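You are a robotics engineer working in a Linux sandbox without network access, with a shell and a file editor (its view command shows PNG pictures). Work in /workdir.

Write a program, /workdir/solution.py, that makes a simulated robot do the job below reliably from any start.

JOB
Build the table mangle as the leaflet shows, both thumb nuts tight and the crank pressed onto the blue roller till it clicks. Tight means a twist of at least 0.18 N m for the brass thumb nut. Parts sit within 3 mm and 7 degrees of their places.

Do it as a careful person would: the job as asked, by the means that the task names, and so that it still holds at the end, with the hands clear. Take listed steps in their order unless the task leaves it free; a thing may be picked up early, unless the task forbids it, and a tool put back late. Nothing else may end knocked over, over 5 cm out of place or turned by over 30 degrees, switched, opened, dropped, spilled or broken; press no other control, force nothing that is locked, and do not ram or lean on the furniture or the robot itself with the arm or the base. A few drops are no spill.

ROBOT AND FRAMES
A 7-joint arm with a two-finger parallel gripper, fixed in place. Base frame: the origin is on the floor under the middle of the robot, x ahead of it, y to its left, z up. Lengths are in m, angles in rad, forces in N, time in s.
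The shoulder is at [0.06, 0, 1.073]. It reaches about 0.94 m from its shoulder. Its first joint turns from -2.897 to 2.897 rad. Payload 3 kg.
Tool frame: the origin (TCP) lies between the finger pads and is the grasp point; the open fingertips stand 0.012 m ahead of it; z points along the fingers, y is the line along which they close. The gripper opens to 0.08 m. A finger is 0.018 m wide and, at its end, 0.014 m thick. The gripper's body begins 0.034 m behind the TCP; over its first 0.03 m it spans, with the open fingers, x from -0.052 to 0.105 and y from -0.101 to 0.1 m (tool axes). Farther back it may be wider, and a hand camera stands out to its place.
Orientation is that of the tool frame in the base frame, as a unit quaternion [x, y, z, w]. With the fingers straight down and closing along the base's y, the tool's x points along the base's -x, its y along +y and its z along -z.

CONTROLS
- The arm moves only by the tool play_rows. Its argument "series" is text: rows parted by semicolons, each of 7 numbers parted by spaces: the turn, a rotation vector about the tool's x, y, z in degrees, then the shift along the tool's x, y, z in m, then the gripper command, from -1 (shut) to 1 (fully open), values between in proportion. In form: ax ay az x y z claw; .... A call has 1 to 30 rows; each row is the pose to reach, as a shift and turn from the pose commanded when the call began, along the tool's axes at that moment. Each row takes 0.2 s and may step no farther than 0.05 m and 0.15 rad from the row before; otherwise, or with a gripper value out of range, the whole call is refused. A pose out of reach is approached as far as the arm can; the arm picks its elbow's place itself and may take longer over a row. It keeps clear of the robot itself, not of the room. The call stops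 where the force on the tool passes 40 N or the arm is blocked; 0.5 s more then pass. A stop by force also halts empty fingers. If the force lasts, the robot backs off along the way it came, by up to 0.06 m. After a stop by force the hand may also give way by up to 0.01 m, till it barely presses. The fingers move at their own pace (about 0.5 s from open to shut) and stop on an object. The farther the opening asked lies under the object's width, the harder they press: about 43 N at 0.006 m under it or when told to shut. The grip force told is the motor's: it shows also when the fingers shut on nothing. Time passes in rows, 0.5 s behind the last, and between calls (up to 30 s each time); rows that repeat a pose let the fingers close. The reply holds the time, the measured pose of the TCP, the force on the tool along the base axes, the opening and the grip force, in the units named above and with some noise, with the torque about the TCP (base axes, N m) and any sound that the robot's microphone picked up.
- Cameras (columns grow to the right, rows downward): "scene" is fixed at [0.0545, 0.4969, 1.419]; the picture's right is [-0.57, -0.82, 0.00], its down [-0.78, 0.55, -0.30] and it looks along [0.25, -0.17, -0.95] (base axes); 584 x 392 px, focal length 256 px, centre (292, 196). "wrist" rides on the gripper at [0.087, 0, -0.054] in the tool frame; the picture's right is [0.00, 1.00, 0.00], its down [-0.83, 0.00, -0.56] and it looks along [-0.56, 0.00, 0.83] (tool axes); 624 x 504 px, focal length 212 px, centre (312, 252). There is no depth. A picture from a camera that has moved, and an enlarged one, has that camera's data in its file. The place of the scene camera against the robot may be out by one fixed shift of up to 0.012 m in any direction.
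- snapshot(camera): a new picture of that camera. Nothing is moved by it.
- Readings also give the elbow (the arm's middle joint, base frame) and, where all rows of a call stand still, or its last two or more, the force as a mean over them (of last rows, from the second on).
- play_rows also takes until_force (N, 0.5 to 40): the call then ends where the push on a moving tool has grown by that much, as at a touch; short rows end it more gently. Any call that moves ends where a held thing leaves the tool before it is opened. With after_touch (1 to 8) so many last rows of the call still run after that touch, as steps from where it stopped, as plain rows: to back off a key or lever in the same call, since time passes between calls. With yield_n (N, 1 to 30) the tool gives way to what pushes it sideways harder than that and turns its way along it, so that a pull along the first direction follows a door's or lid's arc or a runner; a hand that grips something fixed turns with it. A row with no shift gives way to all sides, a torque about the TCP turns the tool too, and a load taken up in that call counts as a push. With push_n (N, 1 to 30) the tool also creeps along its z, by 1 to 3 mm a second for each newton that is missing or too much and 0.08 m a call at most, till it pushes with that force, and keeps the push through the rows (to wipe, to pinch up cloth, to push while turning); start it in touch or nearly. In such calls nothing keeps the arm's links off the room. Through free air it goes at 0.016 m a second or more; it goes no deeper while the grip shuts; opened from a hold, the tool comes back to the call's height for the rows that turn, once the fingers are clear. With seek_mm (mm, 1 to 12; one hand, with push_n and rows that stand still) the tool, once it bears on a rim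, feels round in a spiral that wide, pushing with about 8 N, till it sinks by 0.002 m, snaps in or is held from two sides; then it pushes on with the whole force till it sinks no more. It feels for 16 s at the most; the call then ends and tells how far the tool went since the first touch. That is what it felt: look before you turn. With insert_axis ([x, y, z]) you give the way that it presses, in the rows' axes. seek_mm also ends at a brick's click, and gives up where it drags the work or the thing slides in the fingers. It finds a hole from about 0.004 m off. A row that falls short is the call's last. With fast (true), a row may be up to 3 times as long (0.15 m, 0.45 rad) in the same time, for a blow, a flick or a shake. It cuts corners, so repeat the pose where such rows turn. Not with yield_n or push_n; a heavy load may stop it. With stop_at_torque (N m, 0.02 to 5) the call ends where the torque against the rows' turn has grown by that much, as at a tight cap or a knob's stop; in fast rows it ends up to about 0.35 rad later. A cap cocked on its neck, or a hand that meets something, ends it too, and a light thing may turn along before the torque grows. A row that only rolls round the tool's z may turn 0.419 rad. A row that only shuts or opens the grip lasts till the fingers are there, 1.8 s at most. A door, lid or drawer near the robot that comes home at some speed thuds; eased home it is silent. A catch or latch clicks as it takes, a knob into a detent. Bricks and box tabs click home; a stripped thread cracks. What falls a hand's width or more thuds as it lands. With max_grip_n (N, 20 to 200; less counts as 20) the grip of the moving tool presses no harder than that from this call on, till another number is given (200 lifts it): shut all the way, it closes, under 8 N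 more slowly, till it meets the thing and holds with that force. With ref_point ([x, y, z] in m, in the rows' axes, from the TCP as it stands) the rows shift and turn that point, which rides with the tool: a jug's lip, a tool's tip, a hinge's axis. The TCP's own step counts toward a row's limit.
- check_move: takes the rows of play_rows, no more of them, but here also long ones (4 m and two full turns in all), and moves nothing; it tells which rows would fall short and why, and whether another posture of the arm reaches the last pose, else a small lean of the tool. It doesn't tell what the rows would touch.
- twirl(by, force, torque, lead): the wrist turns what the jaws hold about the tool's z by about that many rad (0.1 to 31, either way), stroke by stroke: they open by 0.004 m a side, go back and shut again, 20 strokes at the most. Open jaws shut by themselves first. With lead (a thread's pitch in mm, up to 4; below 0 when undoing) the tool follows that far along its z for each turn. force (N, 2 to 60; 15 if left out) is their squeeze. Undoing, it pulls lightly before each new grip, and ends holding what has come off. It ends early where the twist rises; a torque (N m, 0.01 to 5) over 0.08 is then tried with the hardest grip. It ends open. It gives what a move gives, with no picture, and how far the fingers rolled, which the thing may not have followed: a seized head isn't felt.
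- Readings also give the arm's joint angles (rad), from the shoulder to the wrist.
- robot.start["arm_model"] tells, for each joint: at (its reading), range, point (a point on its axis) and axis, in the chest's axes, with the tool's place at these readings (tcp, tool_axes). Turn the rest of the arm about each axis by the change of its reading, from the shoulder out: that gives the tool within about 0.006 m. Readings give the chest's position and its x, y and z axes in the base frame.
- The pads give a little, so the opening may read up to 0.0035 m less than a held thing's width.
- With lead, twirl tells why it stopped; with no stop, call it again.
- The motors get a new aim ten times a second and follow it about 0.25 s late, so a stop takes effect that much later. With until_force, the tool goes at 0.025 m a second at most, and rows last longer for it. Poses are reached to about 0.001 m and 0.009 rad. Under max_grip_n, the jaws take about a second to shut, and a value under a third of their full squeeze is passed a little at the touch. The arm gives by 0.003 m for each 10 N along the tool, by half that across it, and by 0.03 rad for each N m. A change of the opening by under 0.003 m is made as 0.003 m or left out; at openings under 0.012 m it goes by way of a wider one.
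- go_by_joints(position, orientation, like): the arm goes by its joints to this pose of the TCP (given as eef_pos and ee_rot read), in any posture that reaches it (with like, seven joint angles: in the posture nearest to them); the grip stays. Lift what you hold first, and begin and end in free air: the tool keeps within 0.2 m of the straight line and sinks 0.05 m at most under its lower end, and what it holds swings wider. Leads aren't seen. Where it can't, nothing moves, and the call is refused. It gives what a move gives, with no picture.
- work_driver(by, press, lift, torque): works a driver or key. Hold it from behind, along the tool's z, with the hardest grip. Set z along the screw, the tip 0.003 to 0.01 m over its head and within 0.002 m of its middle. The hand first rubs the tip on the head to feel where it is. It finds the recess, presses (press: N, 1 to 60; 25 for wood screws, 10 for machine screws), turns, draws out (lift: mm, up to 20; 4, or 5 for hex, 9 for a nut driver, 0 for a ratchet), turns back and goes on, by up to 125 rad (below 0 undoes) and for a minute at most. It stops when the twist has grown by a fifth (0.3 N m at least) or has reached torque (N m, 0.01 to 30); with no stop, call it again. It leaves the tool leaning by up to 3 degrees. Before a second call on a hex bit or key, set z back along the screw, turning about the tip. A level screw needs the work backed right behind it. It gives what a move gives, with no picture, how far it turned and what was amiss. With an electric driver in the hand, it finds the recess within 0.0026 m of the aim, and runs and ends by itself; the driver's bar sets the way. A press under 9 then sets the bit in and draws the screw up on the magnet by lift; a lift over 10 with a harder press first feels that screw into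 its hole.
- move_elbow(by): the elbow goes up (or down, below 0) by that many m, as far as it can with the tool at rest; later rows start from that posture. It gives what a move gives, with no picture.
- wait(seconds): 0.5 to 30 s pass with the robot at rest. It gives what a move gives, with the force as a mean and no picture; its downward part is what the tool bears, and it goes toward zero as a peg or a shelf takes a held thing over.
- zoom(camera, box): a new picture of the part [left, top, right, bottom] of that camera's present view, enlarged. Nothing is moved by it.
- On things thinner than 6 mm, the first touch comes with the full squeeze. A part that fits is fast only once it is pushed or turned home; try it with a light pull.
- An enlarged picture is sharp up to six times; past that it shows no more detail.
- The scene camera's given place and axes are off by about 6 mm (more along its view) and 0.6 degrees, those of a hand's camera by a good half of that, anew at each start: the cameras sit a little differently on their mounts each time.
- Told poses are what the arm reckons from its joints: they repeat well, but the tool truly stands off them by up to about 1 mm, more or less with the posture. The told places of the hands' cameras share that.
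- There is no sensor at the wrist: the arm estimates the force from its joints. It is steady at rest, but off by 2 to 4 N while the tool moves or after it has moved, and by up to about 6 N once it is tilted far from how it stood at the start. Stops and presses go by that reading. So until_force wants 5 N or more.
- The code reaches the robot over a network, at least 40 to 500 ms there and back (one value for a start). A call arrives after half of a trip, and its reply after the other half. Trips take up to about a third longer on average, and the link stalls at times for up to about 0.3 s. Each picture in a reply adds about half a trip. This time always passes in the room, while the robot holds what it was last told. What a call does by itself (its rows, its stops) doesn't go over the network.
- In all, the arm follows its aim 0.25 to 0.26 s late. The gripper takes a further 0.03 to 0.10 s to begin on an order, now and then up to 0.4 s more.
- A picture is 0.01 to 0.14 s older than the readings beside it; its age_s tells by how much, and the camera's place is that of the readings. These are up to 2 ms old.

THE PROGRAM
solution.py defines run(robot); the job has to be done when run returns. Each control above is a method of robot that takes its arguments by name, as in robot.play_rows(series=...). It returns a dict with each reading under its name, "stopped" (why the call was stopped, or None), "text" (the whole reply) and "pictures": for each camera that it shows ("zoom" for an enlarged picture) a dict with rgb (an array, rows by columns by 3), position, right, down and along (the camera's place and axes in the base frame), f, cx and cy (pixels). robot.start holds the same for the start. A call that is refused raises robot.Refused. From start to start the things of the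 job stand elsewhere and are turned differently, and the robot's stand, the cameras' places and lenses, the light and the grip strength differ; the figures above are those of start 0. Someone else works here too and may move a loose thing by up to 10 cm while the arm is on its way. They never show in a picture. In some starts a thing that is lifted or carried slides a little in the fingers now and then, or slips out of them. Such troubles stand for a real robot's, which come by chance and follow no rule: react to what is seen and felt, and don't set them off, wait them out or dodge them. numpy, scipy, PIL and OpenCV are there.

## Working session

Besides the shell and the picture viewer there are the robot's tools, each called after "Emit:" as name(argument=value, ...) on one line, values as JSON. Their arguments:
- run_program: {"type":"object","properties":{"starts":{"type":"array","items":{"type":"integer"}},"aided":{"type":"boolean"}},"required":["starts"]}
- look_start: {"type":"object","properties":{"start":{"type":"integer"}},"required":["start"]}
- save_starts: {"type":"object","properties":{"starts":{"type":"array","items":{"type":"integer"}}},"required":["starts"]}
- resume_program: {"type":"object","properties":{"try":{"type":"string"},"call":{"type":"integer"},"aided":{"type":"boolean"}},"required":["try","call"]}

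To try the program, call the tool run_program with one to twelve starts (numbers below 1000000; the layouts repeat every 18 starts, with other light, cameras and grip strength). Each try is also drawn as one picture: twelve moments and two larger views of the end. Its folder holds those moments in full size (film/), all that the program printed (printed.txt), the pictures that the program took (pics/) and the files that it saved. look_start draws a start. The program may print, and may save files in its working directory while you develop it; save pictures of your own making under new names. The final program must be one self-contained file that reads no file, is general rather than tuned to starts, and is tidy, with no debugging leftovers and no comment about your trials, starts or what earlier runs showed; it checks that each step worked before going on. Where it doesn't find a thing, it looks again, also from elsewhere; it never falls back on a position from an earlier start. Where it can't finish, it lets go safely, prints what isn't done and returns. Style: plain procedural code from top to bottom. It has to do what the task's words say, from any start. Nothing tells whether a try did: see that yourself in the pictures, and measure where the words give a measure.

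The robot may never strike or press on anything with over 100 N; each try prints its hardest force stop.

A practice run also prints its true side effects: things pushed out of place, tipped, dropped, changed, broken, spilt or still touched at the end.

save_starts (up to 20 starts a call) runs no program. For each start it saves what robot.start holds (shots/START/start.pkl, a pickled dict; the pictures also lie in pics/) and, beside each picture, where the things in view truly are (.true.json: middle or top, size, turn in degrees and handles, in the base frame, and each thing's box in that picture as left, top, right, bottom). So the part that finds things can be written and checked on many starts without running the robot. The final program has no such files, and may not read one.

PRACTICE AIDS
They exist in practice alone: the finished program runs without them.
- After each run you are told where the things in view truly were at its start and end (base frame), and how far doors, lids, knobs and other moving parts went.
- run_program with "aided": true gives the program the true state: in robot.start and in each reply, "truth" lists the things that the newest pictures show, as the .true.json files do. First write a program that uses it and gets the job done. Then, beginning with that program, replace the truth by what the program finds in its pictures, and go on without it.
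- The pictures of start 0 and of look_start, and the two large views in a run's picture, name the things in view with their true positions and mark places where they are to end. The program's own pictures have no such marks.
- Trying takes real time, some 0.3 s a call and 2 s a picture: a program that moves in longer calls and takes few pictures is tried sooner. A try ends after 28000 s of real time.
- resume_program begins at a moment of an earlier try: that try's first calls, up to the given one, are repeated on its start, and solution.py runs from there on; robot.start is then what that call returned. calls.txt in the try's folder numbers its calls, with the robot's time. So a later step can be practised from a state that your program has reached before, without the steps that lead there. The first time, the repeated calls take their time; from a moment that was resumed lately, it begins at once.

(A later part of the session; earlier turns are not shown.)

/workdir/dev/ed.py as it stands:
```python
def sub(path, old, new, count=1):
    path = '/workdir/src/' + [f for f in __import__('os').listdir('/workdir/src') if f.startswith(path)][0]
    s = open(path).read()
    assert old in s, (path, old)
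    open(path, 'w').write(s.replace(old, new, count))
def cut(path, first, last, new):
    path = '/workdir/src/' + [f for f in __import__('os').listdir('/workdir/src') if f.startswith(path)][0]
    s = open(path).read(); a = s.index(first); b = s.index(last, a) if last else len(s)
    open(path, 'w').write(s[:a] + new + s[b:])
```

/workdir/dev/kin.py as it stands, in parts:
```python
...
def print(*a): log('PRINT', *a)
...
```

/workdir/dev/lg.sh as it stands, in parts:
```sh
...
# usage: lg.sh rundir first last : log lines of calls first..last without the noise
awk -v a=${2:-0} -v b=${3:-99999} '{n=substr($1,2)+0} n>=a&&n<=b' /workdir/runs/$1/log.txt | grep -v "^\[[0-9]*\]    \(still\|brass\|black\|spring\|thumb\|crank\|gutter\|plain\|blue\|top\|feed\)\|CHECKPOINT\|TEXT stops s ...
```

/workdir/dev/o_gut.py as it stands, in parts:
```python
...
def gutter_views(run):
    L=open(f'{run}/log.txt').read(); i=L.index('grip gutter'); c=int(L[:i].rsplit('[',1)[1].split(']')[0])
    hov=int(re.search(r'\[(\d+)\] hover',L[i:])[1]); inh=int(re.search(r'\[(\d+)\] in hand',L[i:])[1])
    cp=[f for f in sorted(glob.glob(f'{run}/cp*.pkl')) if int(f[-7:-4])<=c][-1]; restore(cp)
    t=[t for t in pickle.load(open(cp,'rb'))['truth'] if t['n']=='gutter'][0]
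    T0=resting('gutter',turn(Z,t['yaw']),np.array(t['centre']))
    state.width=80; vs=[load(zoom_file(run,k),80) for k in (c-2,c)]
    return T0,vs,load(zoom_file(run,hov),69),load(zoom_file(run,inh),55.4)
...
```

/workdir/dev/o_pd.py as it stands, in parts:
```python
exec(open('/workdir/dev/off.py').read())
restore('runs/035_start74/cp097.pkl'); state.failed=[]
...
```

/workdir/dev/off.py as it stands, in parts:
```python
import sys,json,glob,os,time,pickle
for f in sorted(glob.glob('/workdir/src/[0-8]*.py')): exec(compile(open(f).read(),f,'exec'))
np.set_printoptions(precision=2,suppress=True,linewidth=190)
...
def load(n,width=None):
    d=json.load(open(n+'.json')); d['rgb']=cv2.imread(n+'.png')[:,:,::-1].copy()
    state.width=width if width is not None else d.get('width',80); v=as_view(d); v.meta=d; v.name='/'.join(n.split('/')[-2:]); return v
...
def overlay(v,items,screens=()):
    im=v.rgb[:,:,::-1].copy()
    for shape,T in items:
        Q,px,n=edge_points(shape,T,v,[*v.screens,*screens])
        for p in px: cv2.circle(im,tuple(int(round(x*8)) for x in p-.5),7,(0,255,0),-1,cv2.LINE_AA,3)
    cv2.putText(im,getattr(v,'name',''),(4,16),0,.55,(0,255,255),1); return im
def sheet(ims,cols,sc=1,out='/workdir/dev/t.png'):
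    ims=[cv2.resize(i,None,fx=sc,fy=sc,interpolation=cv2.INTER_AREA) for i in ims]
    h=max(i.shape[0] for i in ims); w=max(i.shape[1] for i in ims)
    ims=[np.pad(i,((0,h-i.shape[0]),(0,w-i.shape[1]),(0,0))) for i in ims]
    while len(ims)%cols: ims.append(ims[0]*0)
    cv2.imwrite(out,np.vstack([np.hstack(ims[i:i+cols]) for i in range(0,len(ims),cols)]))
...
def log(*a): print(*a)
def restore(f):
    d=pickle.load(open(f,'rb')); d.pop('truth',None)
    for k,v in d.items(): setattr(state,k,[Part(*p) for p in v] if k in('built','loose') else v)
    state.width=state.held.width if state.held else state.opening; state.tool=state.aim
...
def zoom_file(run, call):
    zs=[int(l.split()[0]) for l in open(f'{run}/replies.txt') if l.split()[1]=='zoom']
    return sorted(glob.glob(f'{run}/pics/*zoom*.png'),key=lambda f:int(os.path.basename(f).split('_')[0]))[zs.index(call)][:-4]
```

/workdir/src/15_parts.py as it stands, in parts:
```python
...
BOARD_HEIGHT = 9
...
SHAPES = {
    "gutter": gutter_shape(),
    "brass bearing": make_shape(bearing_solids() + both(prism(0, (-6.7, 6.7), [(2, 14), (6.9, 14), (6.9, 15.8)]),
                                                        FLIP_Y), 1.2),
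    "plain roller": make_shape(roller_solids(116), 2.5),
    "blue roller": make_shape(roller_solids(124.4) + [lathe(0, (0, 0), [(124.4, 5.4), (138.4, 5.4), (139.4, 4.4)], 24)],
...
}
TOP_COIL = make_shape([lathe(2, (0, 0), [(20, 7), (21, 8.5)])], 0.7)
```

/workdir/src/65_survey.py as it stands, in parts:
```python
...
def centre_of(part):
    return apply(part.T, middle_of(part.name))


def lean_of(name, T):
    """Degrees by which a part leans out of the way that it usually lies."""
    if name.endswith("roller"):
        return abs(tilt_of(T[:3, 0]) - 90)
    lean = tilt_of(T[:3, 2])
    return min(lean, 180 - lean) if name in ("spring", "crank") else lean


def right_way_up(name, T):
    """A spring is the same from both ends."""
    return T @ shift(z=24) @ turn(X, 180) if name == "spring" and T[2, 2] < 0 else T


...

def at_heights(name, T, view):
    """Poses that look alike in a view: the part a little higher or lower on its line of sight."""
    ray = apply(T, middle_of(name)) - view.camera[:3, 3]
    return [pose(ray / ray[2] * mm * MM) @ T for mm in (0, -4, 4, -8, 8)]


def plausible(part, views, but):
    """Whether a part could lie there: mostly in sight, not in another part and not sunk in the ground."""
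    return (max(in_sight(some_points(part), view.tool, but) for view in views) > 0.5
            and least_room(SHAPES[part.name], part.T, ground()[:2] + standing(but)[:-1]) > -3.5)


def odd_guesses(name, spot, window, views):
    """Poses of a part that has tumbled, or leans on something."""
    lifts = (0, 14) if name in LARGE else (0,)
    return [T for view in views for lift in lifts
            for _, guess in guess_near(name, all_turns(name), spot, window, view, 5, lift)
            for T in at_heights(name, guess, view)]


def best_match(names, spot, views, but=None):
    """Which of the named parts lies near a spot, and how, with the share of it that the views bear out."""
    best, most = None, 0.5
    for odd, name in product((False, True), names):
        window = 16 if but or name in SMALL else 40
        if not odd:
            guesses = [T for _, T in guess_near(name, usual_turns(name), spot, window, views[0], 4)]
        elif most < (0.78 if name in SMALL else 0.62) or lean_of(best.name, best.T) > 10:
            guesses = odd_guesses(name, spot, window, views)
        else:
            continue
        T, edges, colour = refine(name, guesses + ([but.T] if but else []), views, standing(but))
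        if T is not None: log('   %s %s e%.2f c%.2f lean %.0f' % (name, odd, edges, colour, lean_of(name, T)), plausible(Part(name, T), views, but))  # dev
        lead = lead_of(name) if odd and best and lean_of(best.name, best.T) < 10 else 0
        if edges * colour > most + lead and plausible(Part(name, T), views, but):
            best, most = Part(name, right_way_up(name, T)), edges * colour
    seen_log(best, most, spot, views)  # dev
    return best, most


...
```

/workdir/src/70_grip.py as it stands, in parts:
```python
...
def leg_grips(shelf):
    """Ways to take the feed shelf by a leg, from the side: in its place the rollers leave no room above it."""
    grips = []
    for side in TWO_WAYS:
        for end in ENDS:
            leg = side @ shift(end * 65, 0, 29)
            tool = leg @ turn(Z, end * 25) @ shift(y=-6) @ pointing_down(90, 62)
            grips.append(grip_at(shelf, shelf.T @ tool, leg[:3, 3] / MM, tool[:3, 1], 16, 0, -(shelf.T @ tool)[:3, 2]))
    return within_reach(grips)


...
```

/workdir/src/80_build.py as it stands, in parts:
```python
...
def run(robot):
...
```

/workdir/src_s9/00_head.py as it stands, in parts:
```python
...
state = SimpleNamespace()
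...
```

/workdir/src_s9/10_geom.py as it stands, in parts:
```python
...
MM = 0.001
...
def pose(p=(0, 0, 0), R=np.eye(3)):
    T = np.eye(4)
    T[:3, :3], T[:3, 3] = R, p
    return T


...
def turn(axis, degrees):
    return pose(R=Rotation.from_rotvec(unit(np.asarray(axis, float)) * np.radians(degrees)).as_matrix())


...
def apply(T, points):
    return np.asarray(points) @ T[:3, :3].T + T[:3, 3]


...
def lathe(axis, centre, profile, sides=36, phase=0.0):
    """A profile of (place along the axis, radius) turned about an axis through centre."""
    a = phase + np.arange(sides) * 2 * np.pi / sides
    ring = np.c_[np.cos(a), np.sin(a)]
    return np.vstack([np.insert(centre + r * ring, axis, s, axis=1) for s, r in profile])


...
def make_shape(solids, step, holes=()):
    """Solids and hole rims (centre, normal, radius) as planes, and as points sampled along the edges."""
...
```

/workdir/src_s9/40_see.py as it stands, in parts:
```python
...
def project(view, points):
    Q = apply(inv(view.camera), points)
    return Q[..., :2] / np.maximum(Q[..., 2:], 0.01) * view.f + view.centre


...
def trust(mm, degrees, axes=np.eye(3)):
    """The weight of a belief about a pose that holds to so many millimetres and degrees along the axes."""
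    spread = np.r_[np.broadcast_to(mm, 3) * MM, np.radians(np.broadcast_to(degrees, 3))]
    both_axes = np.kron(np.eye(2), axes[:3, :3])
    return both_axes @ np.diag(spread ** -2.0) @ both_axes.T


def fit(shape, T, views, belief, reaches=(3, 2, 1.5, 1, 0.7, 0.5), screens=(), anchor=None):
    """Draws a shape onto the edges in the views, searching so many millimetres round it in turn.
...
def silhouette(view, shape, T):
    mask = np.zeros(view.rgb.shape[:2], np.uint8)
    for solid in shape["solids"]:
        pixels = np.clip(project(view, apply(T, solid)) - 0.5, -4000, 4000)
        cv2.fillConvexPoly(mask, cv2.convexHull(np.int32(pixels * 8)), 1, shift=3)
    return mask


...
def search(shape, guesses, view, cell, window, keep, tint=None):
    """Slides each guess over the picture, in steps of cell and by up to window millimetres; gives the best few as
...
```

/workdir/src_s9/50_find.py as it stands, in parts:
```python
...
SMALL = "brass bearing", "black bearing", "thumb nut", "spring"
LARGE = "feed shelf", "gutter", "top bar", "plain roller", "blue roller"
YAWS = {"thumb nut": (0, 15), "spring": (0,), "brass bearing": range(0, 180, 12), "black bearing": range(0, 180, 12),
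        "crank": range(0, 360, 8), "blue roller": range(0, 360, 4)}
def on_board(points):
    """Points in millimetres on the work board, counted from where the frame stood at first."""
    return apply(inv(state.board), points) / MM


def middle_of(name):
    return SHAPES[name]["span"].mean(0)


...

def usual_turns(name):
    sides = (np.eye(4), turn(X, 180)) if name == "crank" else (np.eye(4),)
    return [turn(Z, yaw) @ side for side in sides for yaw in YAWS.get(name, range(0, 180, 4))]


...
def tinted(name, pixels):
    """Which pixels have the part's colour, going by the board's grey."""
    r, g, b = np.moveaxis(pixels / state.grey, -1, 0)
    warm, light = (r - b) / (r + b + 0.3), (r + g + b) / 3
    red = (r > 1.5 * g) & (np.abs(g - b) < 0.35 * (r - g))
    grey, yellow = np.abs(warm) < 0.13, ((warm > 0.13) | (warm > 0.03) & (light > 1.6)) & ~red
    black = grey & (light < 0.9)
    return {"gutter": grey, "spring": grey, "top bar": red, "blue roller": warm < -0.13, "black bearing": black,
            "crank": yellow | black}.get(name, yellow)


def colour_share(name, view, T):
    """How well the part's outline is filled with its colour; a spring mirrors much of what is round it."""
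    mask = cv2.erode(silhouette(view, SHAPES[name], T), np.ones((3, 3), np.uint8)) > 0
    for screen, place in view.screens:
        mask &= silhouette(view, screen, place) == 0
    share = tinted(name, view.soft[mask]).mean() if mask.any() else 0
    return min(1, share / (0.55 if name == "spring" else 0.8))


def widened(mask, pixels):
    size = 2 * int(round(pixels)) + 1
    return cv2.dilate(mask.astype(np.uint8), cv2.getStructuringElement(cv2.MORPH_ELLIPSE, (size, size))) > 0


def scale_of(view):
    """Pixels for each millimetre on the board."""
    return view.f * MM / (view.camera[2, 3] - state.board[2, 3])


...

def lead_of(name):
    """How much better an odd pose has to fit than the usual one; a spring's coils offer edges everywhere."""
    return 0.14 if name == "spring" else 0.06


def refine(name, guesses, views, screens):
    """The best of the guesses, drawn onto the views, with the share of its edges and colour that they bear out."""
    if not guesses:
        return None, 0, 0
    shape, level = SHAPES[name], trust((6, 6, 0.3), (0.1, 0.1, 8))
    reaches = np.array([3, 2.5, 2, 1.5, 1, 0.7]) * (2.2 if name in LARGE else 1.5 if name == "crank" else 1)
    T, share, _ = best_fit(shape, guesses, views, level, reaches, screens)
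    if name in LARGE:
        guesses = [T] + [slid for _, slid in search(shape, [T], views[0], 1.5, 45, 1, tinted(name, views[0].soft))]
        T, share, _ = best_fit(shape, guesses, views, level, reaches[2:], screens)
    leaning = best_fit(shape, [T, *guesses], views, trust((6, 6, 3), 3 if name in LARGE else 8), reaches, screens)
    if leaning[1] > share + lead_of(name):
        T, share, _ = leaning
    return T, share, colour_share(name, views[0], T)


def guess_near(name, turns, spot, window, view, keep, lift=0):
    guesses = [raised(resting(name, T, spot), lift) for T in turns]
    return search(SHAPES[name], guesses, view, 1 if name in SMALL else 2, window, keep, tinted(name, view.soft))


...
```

```bash
cd /workdir && cat > dev/sp_data.py <<'E'
exec(open('/workdir/dev/off.py').read())
import re
def cases(pattern, runs='runs/0[23][0-9]_*'):
    out=[]
    for d in sorted(glob.glob('/workdir/'+runs)):
        if not os.path.exists(d+'/log.txt') or not os.path.exists(d+'/replies.txt'): continue
        cps=sorted((int(re.search(r'cp(\d+)',f).group(1)),f) for f in glob.glob(d+'/cp*.pkl'))
        zs=[int(l.split()[0]) for l in open(d+'/replies.txt') if len(l.split())>1 and l.split()[1]=='zoom']
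        files=sorted(glob.glob(d+'/pics/*zoom*.png'),key=lambda f:int(os.path.basename(f).split('_')[0]))
        if len(files)!=len(zs): continue
        seen=set()
        for l in open(d+'/log.txt'):
            m=re.match(r'\[(\d+)\] match (.*?) (\d\.\d\d) \[(.*?)\] .*truth (.*) T(\d+) \[(.*?)\]',l)
            if not m or not re.search(pattern,l): continue
            c=int(m.group(1))
            if c in seen or c not in zs: continue
            seen.add(c); k=zs.index(c); cp=[f for n,f in cps if n<=c and n>12] 
            if not cp: continue
            out.append(SimpleNamespace(run=os.path.basename(d),call=c,got=m.group(2),score=float(m.group(3)),p=np.array(m.group(4).split(),float),true=m.group(5),tilt=int(m.group(6)),delta=np.array(m.group(7).split(),float),cp=cp[-1],pics=[files[k-1][:-4],files[k][:-4]]))
    return out
def enter(c):
    state.board=None; state.held=None; state.grey=None; state.opening=80
    restore(c.cp)
    if state.board is None: state.board=state.frame
    if not isinstance(state.leaflet,list): state.leaflet=[]
    c.spot=apply(state.board,c.p*MM); c.truth=c.spot-c.delta*MM
    state.loose=[p for p in state.loose if np.linalg.norm(centre_of(p)-c.truth)>0.015 or c.true=='feed shelf']
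    views=[load(f,80) for f in c.pics]
    if state.grey is None:
        later=[pickle.load(open(f,'rb')).get('grey') for f in glob.glob(os.path.dirname(c.cp)+'/cp*.pkl')]
        state.grey=next(g for g in later if g is not None)
    return views
E
cat > dev/sp1.py <<'E'
exec(open('/workdir/dev/sp_data.py').read())
C=[c for c in cases('truth spring') if np.linalg.norm(c.delta)<12 and c.p[2]<40 and not c.run.startswith('027')]
print(len(C), sum(c.tilt in range(60,120) for c in C))
pickle.dump(C,open('/tmp/springs.pkl','wb'))
def busy(view, mm):
    g=view.soft.mean(2); s=max(0.6,0.25*mm)
    g=cv2.GaussianBlur(view.rgb.astype(np.float32).mean(2),(0,0),s); b=cv2.GaussianBlur(g,(0,0),3*s)
    d=np.abs(g-b)/(b+25)
    return d
ims=[]
L=[c for c in C if 60<c.tilt<120][::3]+[c for c in C if not 60<c.tilt<120][::9]
for c in L[:18]:
    v=enter(c)[0]; px=project(v,c.truth); mm=scale_of(v); r=int(26*mm)
    d=busy(v,mm); x,y=px.astype(int)
    crop=lambda im: cv2.resize(np.pad(im,((r,r),(r,r),(0,0)))[y:y+2*r,x:x+2*r],(250,250))
    a=crop(v.rgb[:,:,::-1]); cv2.putText(a,'%s %d'%(c.run,c.call),(2,12),0,.4,(0,255,255))
    ims+=[a,crop(np.repeat(np.clip(d*1500,0,255).astype(np.uint8)[...,None],3,2))]
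sheet(ims,6)
E
python dev/sp1.py
```

```text
77 20
```

View /workdir/dev/t.png

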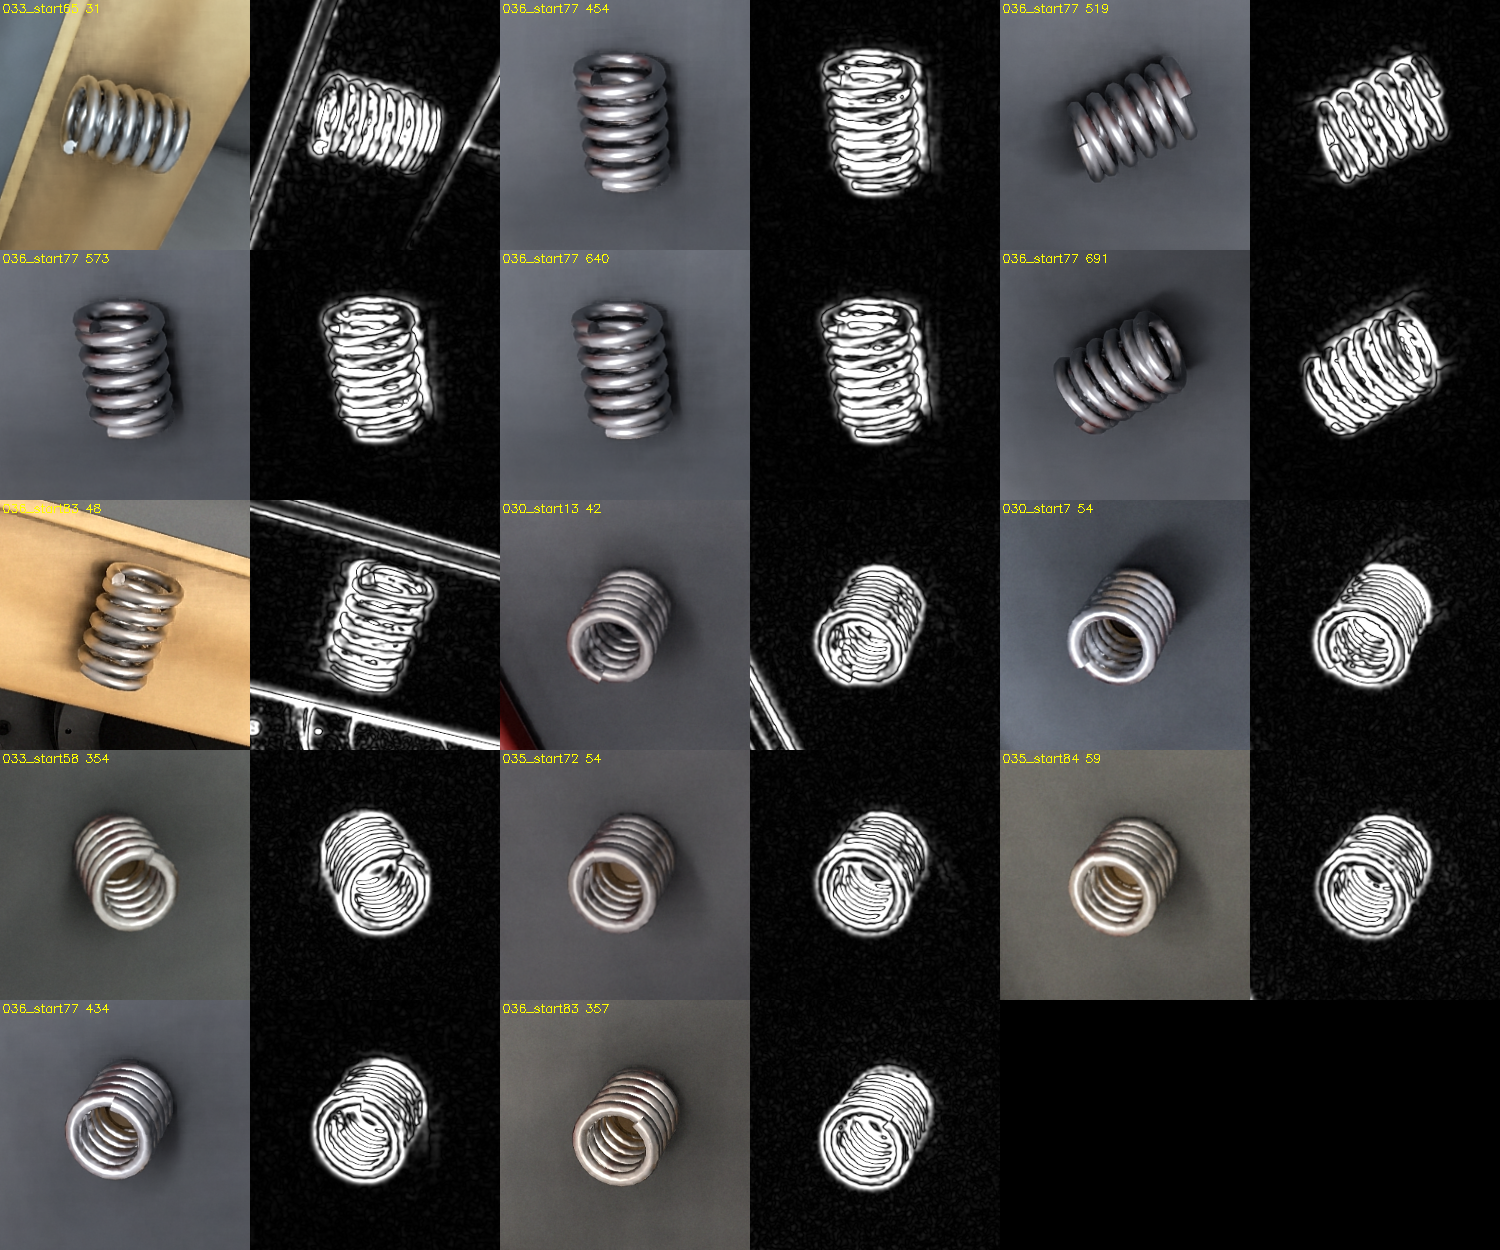

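```bash
cd /workdir && cp -r src src_s10 && cat > /tmp/e1.py <<'E'
exec(open('/workdir/dev/ed.py').read())
sub('15','TOP_COIL = ','''COIL_OUTLINE = make_shape([lathe(2, (0, 0), [(0, 7), (2, 8.9), (22, 8.9), (24, 7)], 24)], 1.2)
COIL_OUTLINE["sharp"][:] = False
TOP_COIL = ''')
sub('50','''YAWS = {"thumb nut": (0, 15), "spring": (0,), "brass''','''YAWS = {"thumb nut": (0, 15), "brass''')
sub('50','''def usual_turns(name):
''','''def usual_turns(name):
    if name == "spring":
        return [np.eye(4)] + [turn(Z, yaw) @ turn(Y, 90) for yaw in range(0, 180, 10)]
''')
sub('50','''"spring": grey, "top bar"''','''"spring": grey & (light > 0.3), "top bar"''')
sub('50','''"""How well the part's outline is filled with its colour; a spring mirrors much of what is round it."""''','''"""How well the part's outline is filled with its colour."""''')
sub('50','min(1, share / (0.55 if name == "spring" else 0.8))','min(1, share / 0.8)')
cut('50','def lead_of','def refine','''def coils_in(view):
    """The view with nothing left in it but the patches that are finely striped all over, as a spring is."""
    if "coils" not in vars(view):
        mm = scale_of(view)
        fine = cv2.GaussianBlur(view.rgb.mean(2), (0, 0), max(0.6, 0.25 * mm))
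        coarse = cv2.GaussianBlur(fine, (0, 0), max(1.8, 0.75 * mm))
        striped = widened(np.abs(fine - coarse) > 0.045 * (coarse + 25), 0.8 * mm)
        patches = np.float32(widened(~widened(~striped, 4.8 * mm), 4 * mm)[..., None] * state.grey)
        view.coils = SimpleNamespace(**{**vars(view), "rgb": patches, "soft": cv2.GaussianBlur(patches, (0, 0), 1)})
    return view.coils


def looks_of(name, views):
    """The shape and the views to find a part by. A spring's coils offer edges everywhere; its outline tells more."""
    return (COIL_OUTLINE, [coils_in(view) for view in views]) if name == "spring" else (SHAPES[name], views)


''')
sub('50','shape, level = SHAPES[name], trust((6, 6, 0.3), (0.1, 0.1, 8))','(shape, views), level = looks_of(name, views), trust((6, 6, 0.3), (0.1, 0.1, 8))')
sub('50','share + lead_of(name)','share + ODD_LEAD')
sub('50','YAWS = ','ODD_LEAD = 0.06\nYAWS = ')
sub('50','''    return search(SHAPES[name], guesses, view, 1 if name in SMALL''','''    shape, (view,) = looks_of(name, [view])
    return search(shape, guesses, view, 1 if name in SMALL''')
sub('65','''        elif most < (0.78 if name in SMALL else 0.62) or lean_of(best.name, best.T) > 10:''','''        elif most < (0.78 if name in SMALL else 0.62) or not lies_flat(best):''')
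sub('65','lead = lead_of(name) if odd and best and lean_of(best.name, best.T) < 10 else 0','lead = ODD_LEAD if odd and best and lies_flat(best) else 0')
sub('65','def right_way_up','''def lies_flat(part):
    lean = lean_of(part.name, part.T)
    return lean < 10 or part.name == "spring" and lean > 88


def right_way_up''')
E
python /tmp/e1.py; cat > dev/sp2.py <<'E'
exec(open('/workdir/dev/sp_data.py').read())
def log(*a): pass
C=pickle.load(open('/tmp/springs.pkl','rb')); R=[]; ims=[]; t0=time.time()
for c in C:
    views=enter(c)
    b,s=best_match(['spring'],c.truth+np.array([.004,-.003,0]),views)
    e=(centre_of(b)-c.truth)/MM if b else np.zeros(3); lean=lean_of('spring',b.T) if b else -1
    bad=s<.75 or np.linalg.norm(e)>2 or abs(lean-min(c.tilt,180-c.tilt))>5
    R.append((s,c.score,*e))
    if bad:
        print(c.run,c.call,'old %.2f new %.2f'%(c.score,s),e.round(1),'lean %.0f'%lean,c.tilt)
        for v in views[0],coils_in(views[0]):
            w=SimpleNamespace(**vars(v)); w.rgb=w.rgb.astype(np.uint8); w.name='%s %d'%(c.run,c.call); ims.append(overlay(w,[(COIL_OUTLINE,b.T)] if b else []))
R=np.array(R); print(np.percentile(R,[0,5,25,50,75,95,100],axis=0), (time.time()-t0)/len(C))
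if ims: sheet(ims[:20],4,.6)
E
python dev/sp2.py
```

```text
030_start13 42 old 0.74 new 0.60 [ 0.1  0.5 -1.5] lean 6 0
030_start13 55 old 0.76 new 0.66 [0.5 1.3 4.2] lean 10 0
030_start13 273 old 0.82 new 0.60 [-0.8 -0.2  1. ] lean 0 0
030_start13 297 old 0.84 new 0.55 [-0.6  0.8  2.5] lean 7 0
030_start14 46 old 0.64 new 0.52 [1.  1.9 4.1] lean 31 0
030_start14 50 old 0.71 new 0.62 [-0.4 -1.5  1.4] lean 6 0
030_start4 42 old 0.51 new 0.60 [-0.3  0.8  0.5] lean 0 0
030_start4 54 old 0.82 new 0.63 [-0.3  0.4  2. ] lean 7 0
030_start7 38 old 0.50 new 0.50 [0. 0. 0.] lean -1 0
030_start7 54 old 0.80 new 0.58 [-1.3  0.1  4.1] lean 8 0
030_start7 85 old 0.84 new 0.53 [-0.1 -0.8  1.9] lean 6 0
030_start7 309 old 0.88 new 0.62 [0.8 0.2 1.1] lean 5 0
030_start7 340 old 0.90 new 0.56 [-0.2 -0.3  2.8] lean 5 0
033_start58 42 old 0.73 new 0.65 [ 0.2  1.2 -0.7] lean 0 0
033_start58 54 old 0.67 new 0.53 [ 1.9 -0.1 -1.3] lean 0 0
033_start58 312 old 0.75 new 0.59 [ 0.7 -0.4  0.8] lean 6 0
033_start58 325 old 0.79 new 0.65 [1.2 0.2 0.3] lean 3 0
033_start58 329 old 0.80 new 0.57 [-0.1  1.  -1.2] lean 0 0
033_start58 354 old 0.81 new 0.60 [ 0.9 -0.1  0.8] lean 6 0
033_start58 368 old 0.68 new 0.58 [ 0.9  0.7 -2. ] lean 5 0
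033_start58 372 old 0.85 new 0.64 [ 1.3 -0.3  1.1] lean 11 0
033_start61 38 old 0.67 new 0.56 [-0.1 -0.2  2.9] lean 2 0
033_start61 54 old 0.77 new 0.50 [0. 0. 0.] lean -1 0
033_start65 31 old 0.67 new 0.74 [ 0.2 -0.2 -1.7] lean 87 90
033_start65 55 old 0.73 new 0.65 [ 0.5 -1.1  3.8] lean 9 0
033_start68 39 old 0.80 new 0.66 [-1.6  0.2  2. ] lean 3 0
033_start68 624 old 0.81 new 0.53 [-0.7  2.3  4.6] lean 11 0
035_start72 46 old 0.74 new 0.52 [-1.2  1.4 -2.5] lean 6 0
035_start72 54 old 0.83 new 0.65 [ 0.4 -0.7  1.6] lean 3 0
035_start74 46 old 0.69 new 0.64 [-1.2  1.5  0.5] lean 4 0
035_start74 58 old 0.82 new 0.55 [-0.7  1.8 -2.7] lean 6 0
035_start77 52 old 0.76 new 0.58 [1.4 0.5 0.1] lean 0 0
035_start77 56 old 0.85 new 0.54 [ 0.7 -1.   3.8] lean 6 0
035_start82 51 old 0.76 new 0.62 [ 0.6 -1.1  3.8] lean 6 0
035_start82 59 old 0.78 new 0.59 [-0.1 -0.6  0.2] lean 0 0
035_start83 48 old 0.75 new 0.50 [0. 0. 0.] lean -1 90
035_start83 66 old 0.78 new 0.54 [-0.4 -0.1  0.5] lean 0 0
035_start84 55 old 0.81 new 0.52 [-0.2  0.3  1.8] lean 5 0
035_start84 59 old 0.87 new 0.61 [-0.1 -0.5  1.8] lean 3 0
035_start84 286 old 0.88 new 0.56 [-0.9 -0.1  1.6] lean 6 0
035_start84 343 old 0.83 new 0.54 [-0.   1.2 -2.6] lean 6 0
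036_start72 47 old 0.78 new 0.53 [-1.2  0.3  1.5] lean 7 0
036_start72 55 old 0.74 new 0.69 [0.9 0.2 2.1] lean 8 0
036_start72 277 old 0.83 new 0.69 [ 0.8 -0.6  1.4] lean 7 0
036_start72 362 old 0.69 new 0.51 [ 0.5 -0.5  0.8] lean 88 90
036_start72 407 old 0.85 new 0.52 [-0.4  0.4  0.9] lean 0 0
036_start77 52 old 0.71 new 0.52 [ 0.2 -1.2  0.4] lean 5 0
036_start77 56 old 0.86 new 0.68 [ 0.8 -0.5  1. ] lean 5 0
036_start77 434 old 0.83 new 0.59 [ 1.2 -0.3  1.2] lean 5 0
036_start77 454 old 0.64 new 0.50 [0. 0. 0.] lean -1 90
036_start77 463 old 0.85 new 0.59 [ 0.3 -0.4  1.6] lean 0 0
036_start77 501 old 0.69 new 0.50 [0. 0. 0.] lean -1 90
036_start77 515 old 0.51 new 0.50 [0. 0. 0.] lean -1 90
036_start77 519 old 0.50 new 0.50 [0. 0. 0.] lean -1 90
036_start77 531 old 0.50 new 0.50 [0. 0. 0.] lean -1 90
036_start77 557 old 0.50 new 0.50 [0. 0. 0.] lean -1 90
036_start77 573 old 0.50 new 0.50 [0. 0. 0.] lean -1 90
036_start77 598 old 0.50 new 0.50 [0. 0. 0.] lean -1 90
036_start77 625 old 0.50 new 0.50 [0. 0. 0.] lean -1 90
036_start77 640 old 0.50 new 0.50 [0. 0. 0.] lean -1 90
036_start77 666 old 0.50 new 0.50 [0. 0. 0.] lean -1 90
036_start77 683 old 0.66 new 0.50 [0. 0. 0.] lean -1 90
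036_start77 691 old 0.59 new 0.50 [0. 0. 0.] lean -1 90
036_start77 707 old 0.78 new 0.61 [-2.  -0.4  3.8] lean 11 180
036_start77 725 old 0.69 new 0.50 [0. 0. 0.] lean -1 90
036_start77 729 old 0.70 new 0.50 [0. 0. 0.] lean -1 90
036_start77 746 old 0.75 new 0.55 [-0.1 -2.2  3.6] lean 6 180
036_start82 51 old 0.84 new 0.60 [ 0.4 -1.7  2.9] lean 6 0
036_start82 59 old 0.81 new 0.56 [ 0.3 -1.1 -0.1] lean 0 0
036_start82 364 old 0.88 new 0.55 [ 0.3 -1.6  2.7] lean 6 0
036_start82 404 old 0.88 new 0.51 [-0.9 -0.6 -1.8] lean 6 0
036_start83 48 old 0.83 new 0.51 [-1.8  0.8 -0.5] lean 84 90
036_start83 61 old 0.84 new 0.72 [-0.9 -1.1  1.3] lean 5 0
036_start83 357 old 0.89 new 0.62 [ 0.1 -0.5  1.8] lean 8 0
036_start83 469 old 0.69 new 0.55 [-0.7  0.5  1.6] lean 4 0
036_start83 512 old 0.76 new 0.50 [0. 0. 0.] lean -1 90
036_start83 529 old 0.78 new 0.50 [0. 0. 0.] lean -1 0
[[ 0.5   0.5  -1.96 -2.17 -2.73]
 [ 0.5   0.5  -1.23 -1.25 -1.84]
 [ 0.5   0.69 -0.26 -0.43  0.  ]
 [ 0.55  0.76  0.    0.    0.53]
 [ 0.61  0.83  0.37  0.26  1.77]
 [ 0.68  0.88  1.17  1.38  3.88]
 [ 0.74  0.9   1.93  2.34  4.55]] 3.127520932779684
```

View /workdir/dev/t.png

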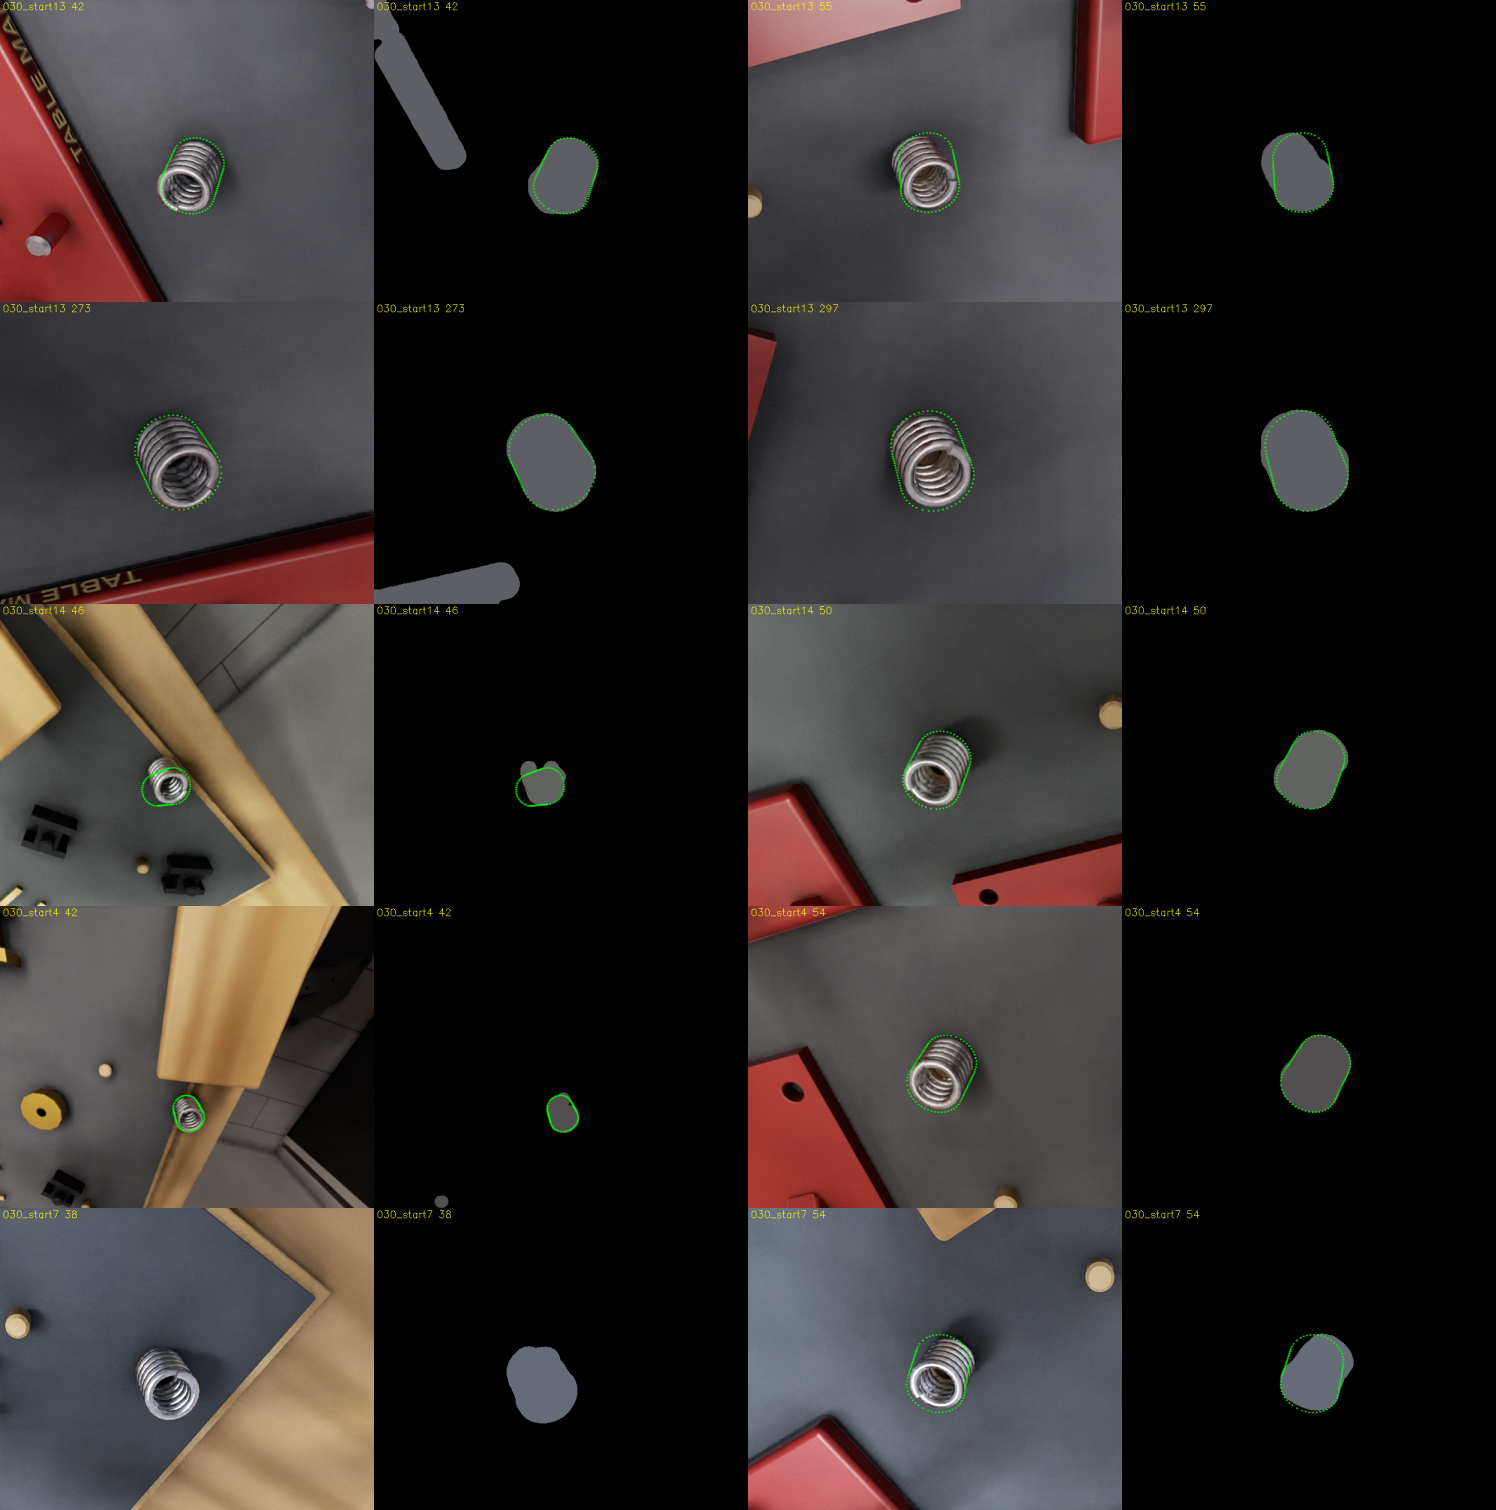

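```bash
cd /workdir && cat > /tmp/e2.py <<'E'
exec(open('/workdir/dev/ed.py').read())
cut('50','def looks_of','def refine','''def coil_match(T, views):
    """How well a spring's outline and the striped patch round it cover one another."""
    shares = []
    for view in views:
        outline = silhouette(view, COIL_OUTLINE, T) > 0
        near = cv2.distanceTransform(np.uint8(~outline), cv2.DIST_L2, 3) < 5 * scale_of(view)
        patch = near & (coils_in(view).rgb[..., 0] > 0)
        shares.append((outline & patch).sum() / max(1, (outline | patch).sum()))
    return np.mean(shares)


''')
sub('50','''    (shape, views), level = looks_of(name, views), trust((6, 6, 0.3), (0.1, 0.1, 8))
''','''    shape, level = SHAPES[name], trust((6, 6, 0.3), (0.1, 0.1, 8))
    if name == "spring":
        fits = [fit(COIL_OUTLINE, T, [coils_in(view) for view in views], level, (4, 3, 3), screens)[0] for T in guesses]
        share, T = max(((coil_match(T, views), T) for T in fits), key=lambda match: match[0])
        return T, share, 1
''')
sub('50','''    shape, (view,) = looks_of(name, [view])
''','''    shape, view = (COIL_OUTLINE, coils_in(view)) if name == "spring" else (SHAPES[name], view)
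''')
sub('15','[(0, 7), (2, 8.9), (22, 8.9), (24, 7)]','[(-0.4, 7), (1.8, 9), (22.2, 9), (24.4, 7)]')
sub('50','widened(~widened(~striped, 4.8 * mm), 4 * mm)','widened(~widened(~striped, 5 * mm), 4 * mm)')
sub('50','0.045 * (coarse + 25), 0.8 * mm','0.045 * (coarse + 25), mm')
E
python /tmp/e2.py; sed -i 's/bad=s<.75/bad=s<.8/' dev/sp2.py; python dev/sp2.py
```

```text
030_start13 55 old 0.76 new 0.91 [-1.2  1.4  1.2] lean 0 0
030_start13 297 old 0.84 new 0.93 [-0.6  0.9  1.9] lean 0 0
030_start14 46 old 0.64 new 0.79 [-0.6 -1.6  1.1] lean 0 0
030_start7 38 old 0.50 new 0.50 [0. 0. 0.] lean -1 0
033_start65 31 old 0.67 new 0.79 [ 0.3 -4.4  6.2] lean 90 90
036_start77 725 old 0.69 new 0.63 [-0.4 -1.3 -1.3] lean 90 90
036_start77 729 old 0.70 new 0.64 [-0.3 -0.9 -2.6] lean 90 90
036_start83 512 old 0.76 new 0.71 [-2.1 -4.9  7. ] lean 90 90
036_start83 529 old 0.78 new 0.81 [ 0.5 -1.6  1.3] lean 0 0
[[ 0.5   0.5  -2.11 -4.87 -2.58]
 [ 0.77  0.5  -1.18 -1.59 -1.25]
 [ 0.91  0.69 -0.46 -0.84 -0.15]
 [ 0.93  0.76  0.01 -0.24  0.42]
 [ 0.94  0.83  0.46  0.25  0.97]
 [ 0.95  0.88  1.03  0.95  1.5 ]
 [ 0.96  0.9   1.62  1.56  7.04]] 0.2932256320854286
```

View /workdir/dev/t.png

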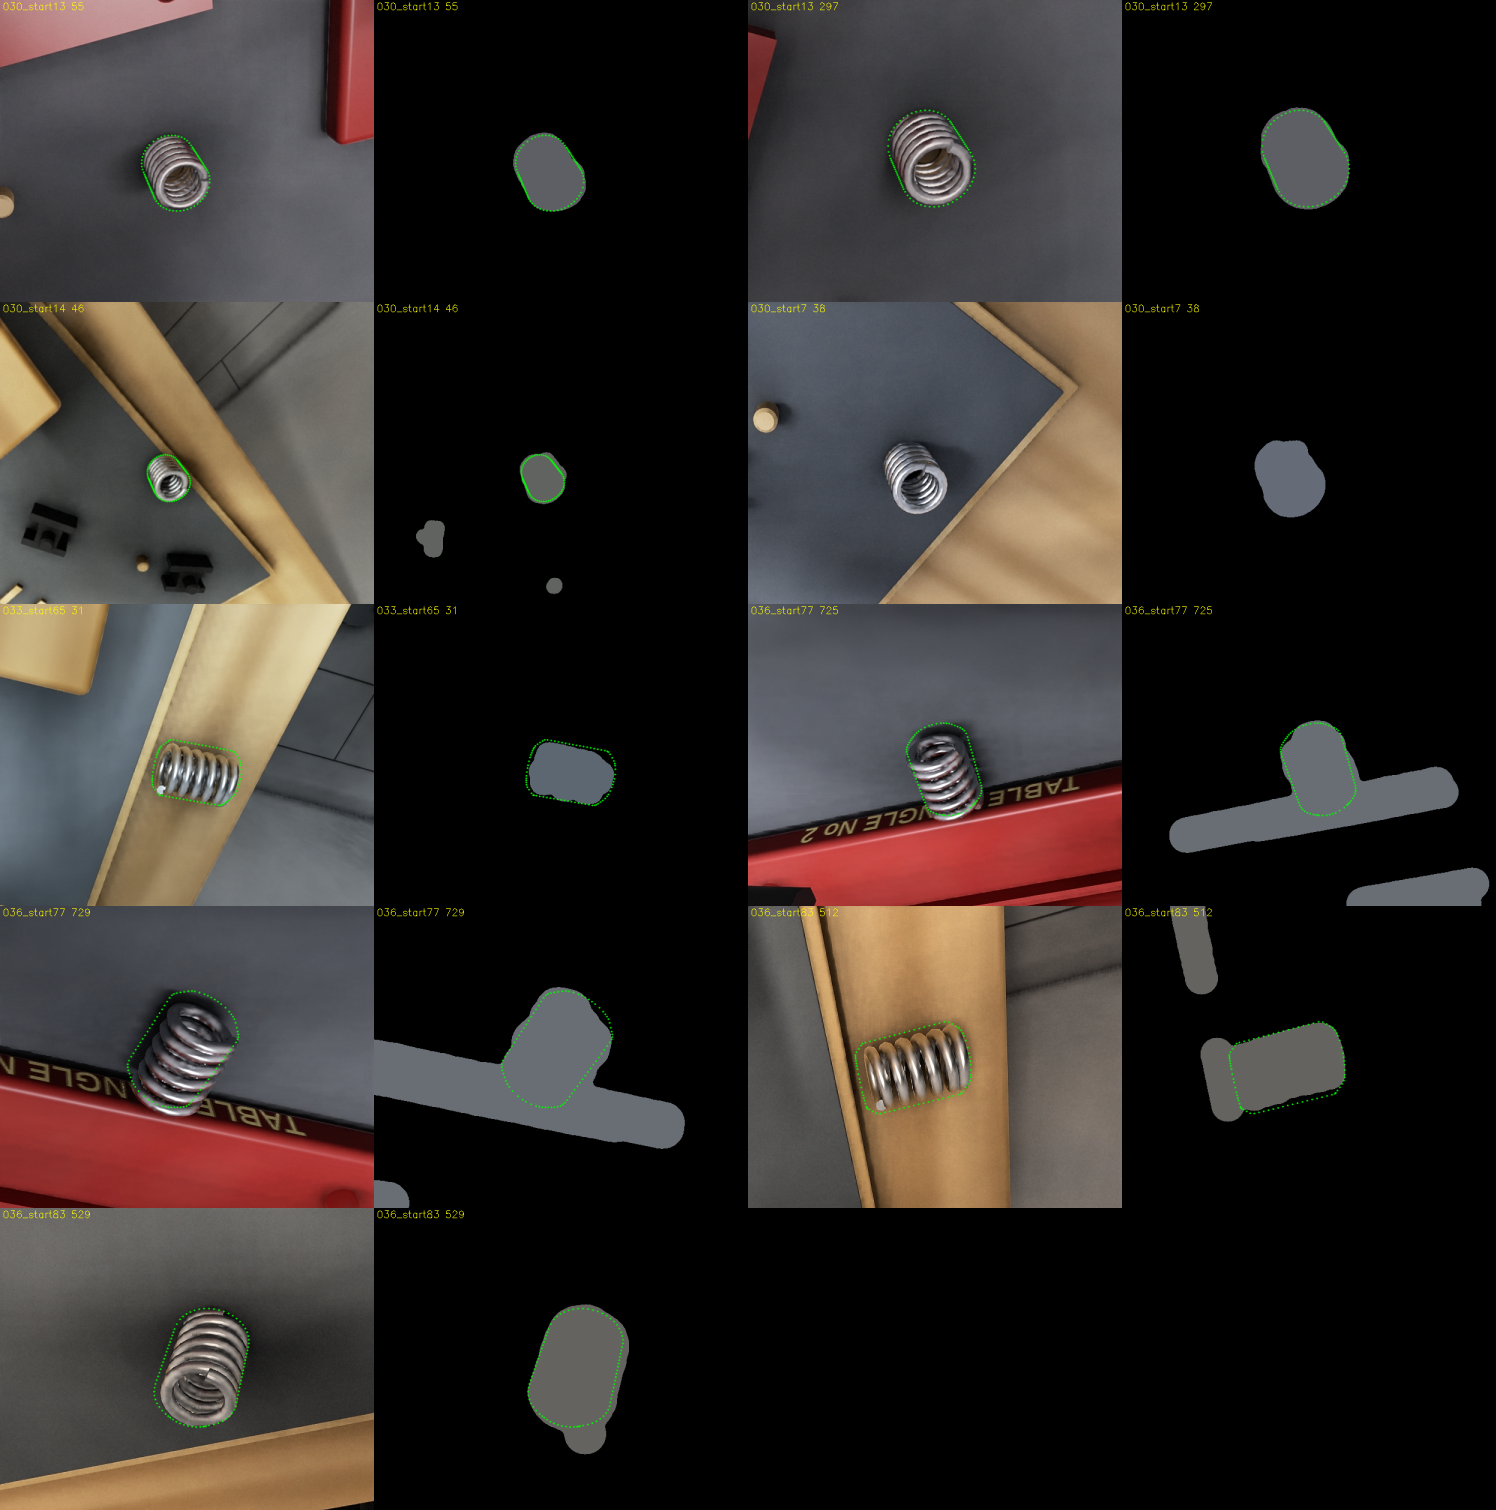

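```bash
cd /workdir && cat > /tmp/e3.py <<'E'
exec(open('/workdir/dev/ed.py').read())
cut('50','def coil_match','def refine','''def coil_match(T, view, taken):
    """How well a spring's outline and the striped patch round it cover one another, but for the pixels taken."""
    outline = silhouette(view, COIL_OUTLINE, T) > 0
    near = cv2.distanceTransform(np.uint8(~outline), cv2.DIST_L2, 3) < 5 * scale_of(view)
    patch = view.rgb.any(2) & near & (outline | ~taken)
    return (outline & patch).sum() / max(1, (outline | patch).sum())


def at_heights(name, T, view, heights):
    """Poses that look alike in a view: the part higher or lower on its line of sight."""
    ray = apply(T, middle_of(name)) - view.camera[:3, 3]
    return [pose(ray / ray[2] * mm * MM) @ T for mm in heights]


def refine_spring(guesses, views, screens):
    """A spring's coils offer edges everywhere, so it is fitted to its striped patch. It may lie a step lower or higher."""
    views = [coils_in(view) for view in views]
    taken = [widened(sum(silhouette(view, *screen) for screen in screens), scale_of(view)) for view in views]
    for _ in range(2):
        fits = [fit(COIL_OUTLINE, T, views, LEVEL, (4, 3, 3), screens)[0] for T in guesses]
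        shares = [np.mean([coil_match(T, *seen) for seen in zip(views, taken)]) for T in fits]
        T = fits[np.argmax(shares)]
        guesses = at_heights("spring", T, views[0], (0, -BOARD_HEIGHT, BOARD_HEIGHT))
    return T, np.interp(max(shares), (0.35, 0.95), (0, 1))


''')
cut('50','    shape, level = SHAPES[name], trust','    reaches = np.array','''    if name == "spring":
        return *refine_spring(guesses, views, screens), 1
    shape = SHAPES[name]
''')
sub('50','views, level, reaches, screens','views, LEVEL, reaches, screens')
sub('50','views, level, reaches[2:]','views, LEVEL, reaches[2:]')
sub('50','ODD_LEAD = 0.06\n','LEVEL = trust((6, 6, 0.3), (0.1, 0.1, 8))\nODD_LEAD = 0.06\n')
cut('65','def at_heights','def plausible','')
sub('65','at_heights(name, guess, view)]','at_heights(name, guess, view, (0, -4, 4, -8, 8))]')
E
python /tmp/e3.py; python dev/sp2.py; cat > dev/sp3.py <<'E'
exec(open('/workdir/dev/sp_data.py').read())
def log(*a): pass
C=[c for c in cases('truth (brass|black|thumb|crank|feed|gutter|top)','runs/03[3-6]_*') if c.p[2]<30]
print(len(C)); R=[]
for c in C[::3]:
    views=enter(c)
    b,s=best_match(['spring'],c.spot,views)
    R.append(s)
    if b: print(c.run,c.call,c.true,c.got,'%.2f new %.2f'%(c.score,s),on_board(centre_of(b)).round(),c.p)
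print(len(R))
E
python dev/sp3.py
```

```text
030_start13 55 old 0.76 new 0.94 [-1.1  1.5  1.5] lean 0 0
030_start13 297 old 0.84 new 0.97 [-0.5  0.8  2.2] lean 0 0
030_start14 46 old 0.64 new 0.76 [-0.4 -1.4  1.8] lean 0 0
030_start14 50 old 0.71 new 0.97 [-0.5 -1.7  1.3] lean 0 0
030_start7 38 old 0.50 new 0.50 [0. 0. 0.] lean -1 0
033_start65 31 old 0.67 new 0.90 [ 0.3  0.1 -2.3] lean 90 90
033_start68 39 old 0.80 new 0.98 [-1.5  0.3  1.4] lean 0 0
036_start77 725 old 0.69 new 0.50 [0. 0. 0.] lean -1 90
036_start77 729 old 0.70 new 0.50 [0. 0. 0.] lean -1 90
036_start83 512 old 0.76 new 0.69 [-1.3 -0.3 -2.3] lean 90 90
036_start83 529 old 0.78 new 0.77 [ 0.6 -1.9  1.8] lean 0 0
[[ 0.5   0.5  -1.51 -1.91 -2.34]
 [ 0.74  0.5  -1.15 -1.32 -1.56]
 [ 0.93  0.69 -0.5  -0.71 -0.25]
 [ 0.96  0.76  0.02 -0.15  0.5 ]
 [ 0.98  0.83  0.46  0.26  1.12]
 [ 1.    0.88  1.04  0.94  1.69]
 [ 1.    0.9   1.64  1.52  2.22]] 0.5055293386632745
347
116
```

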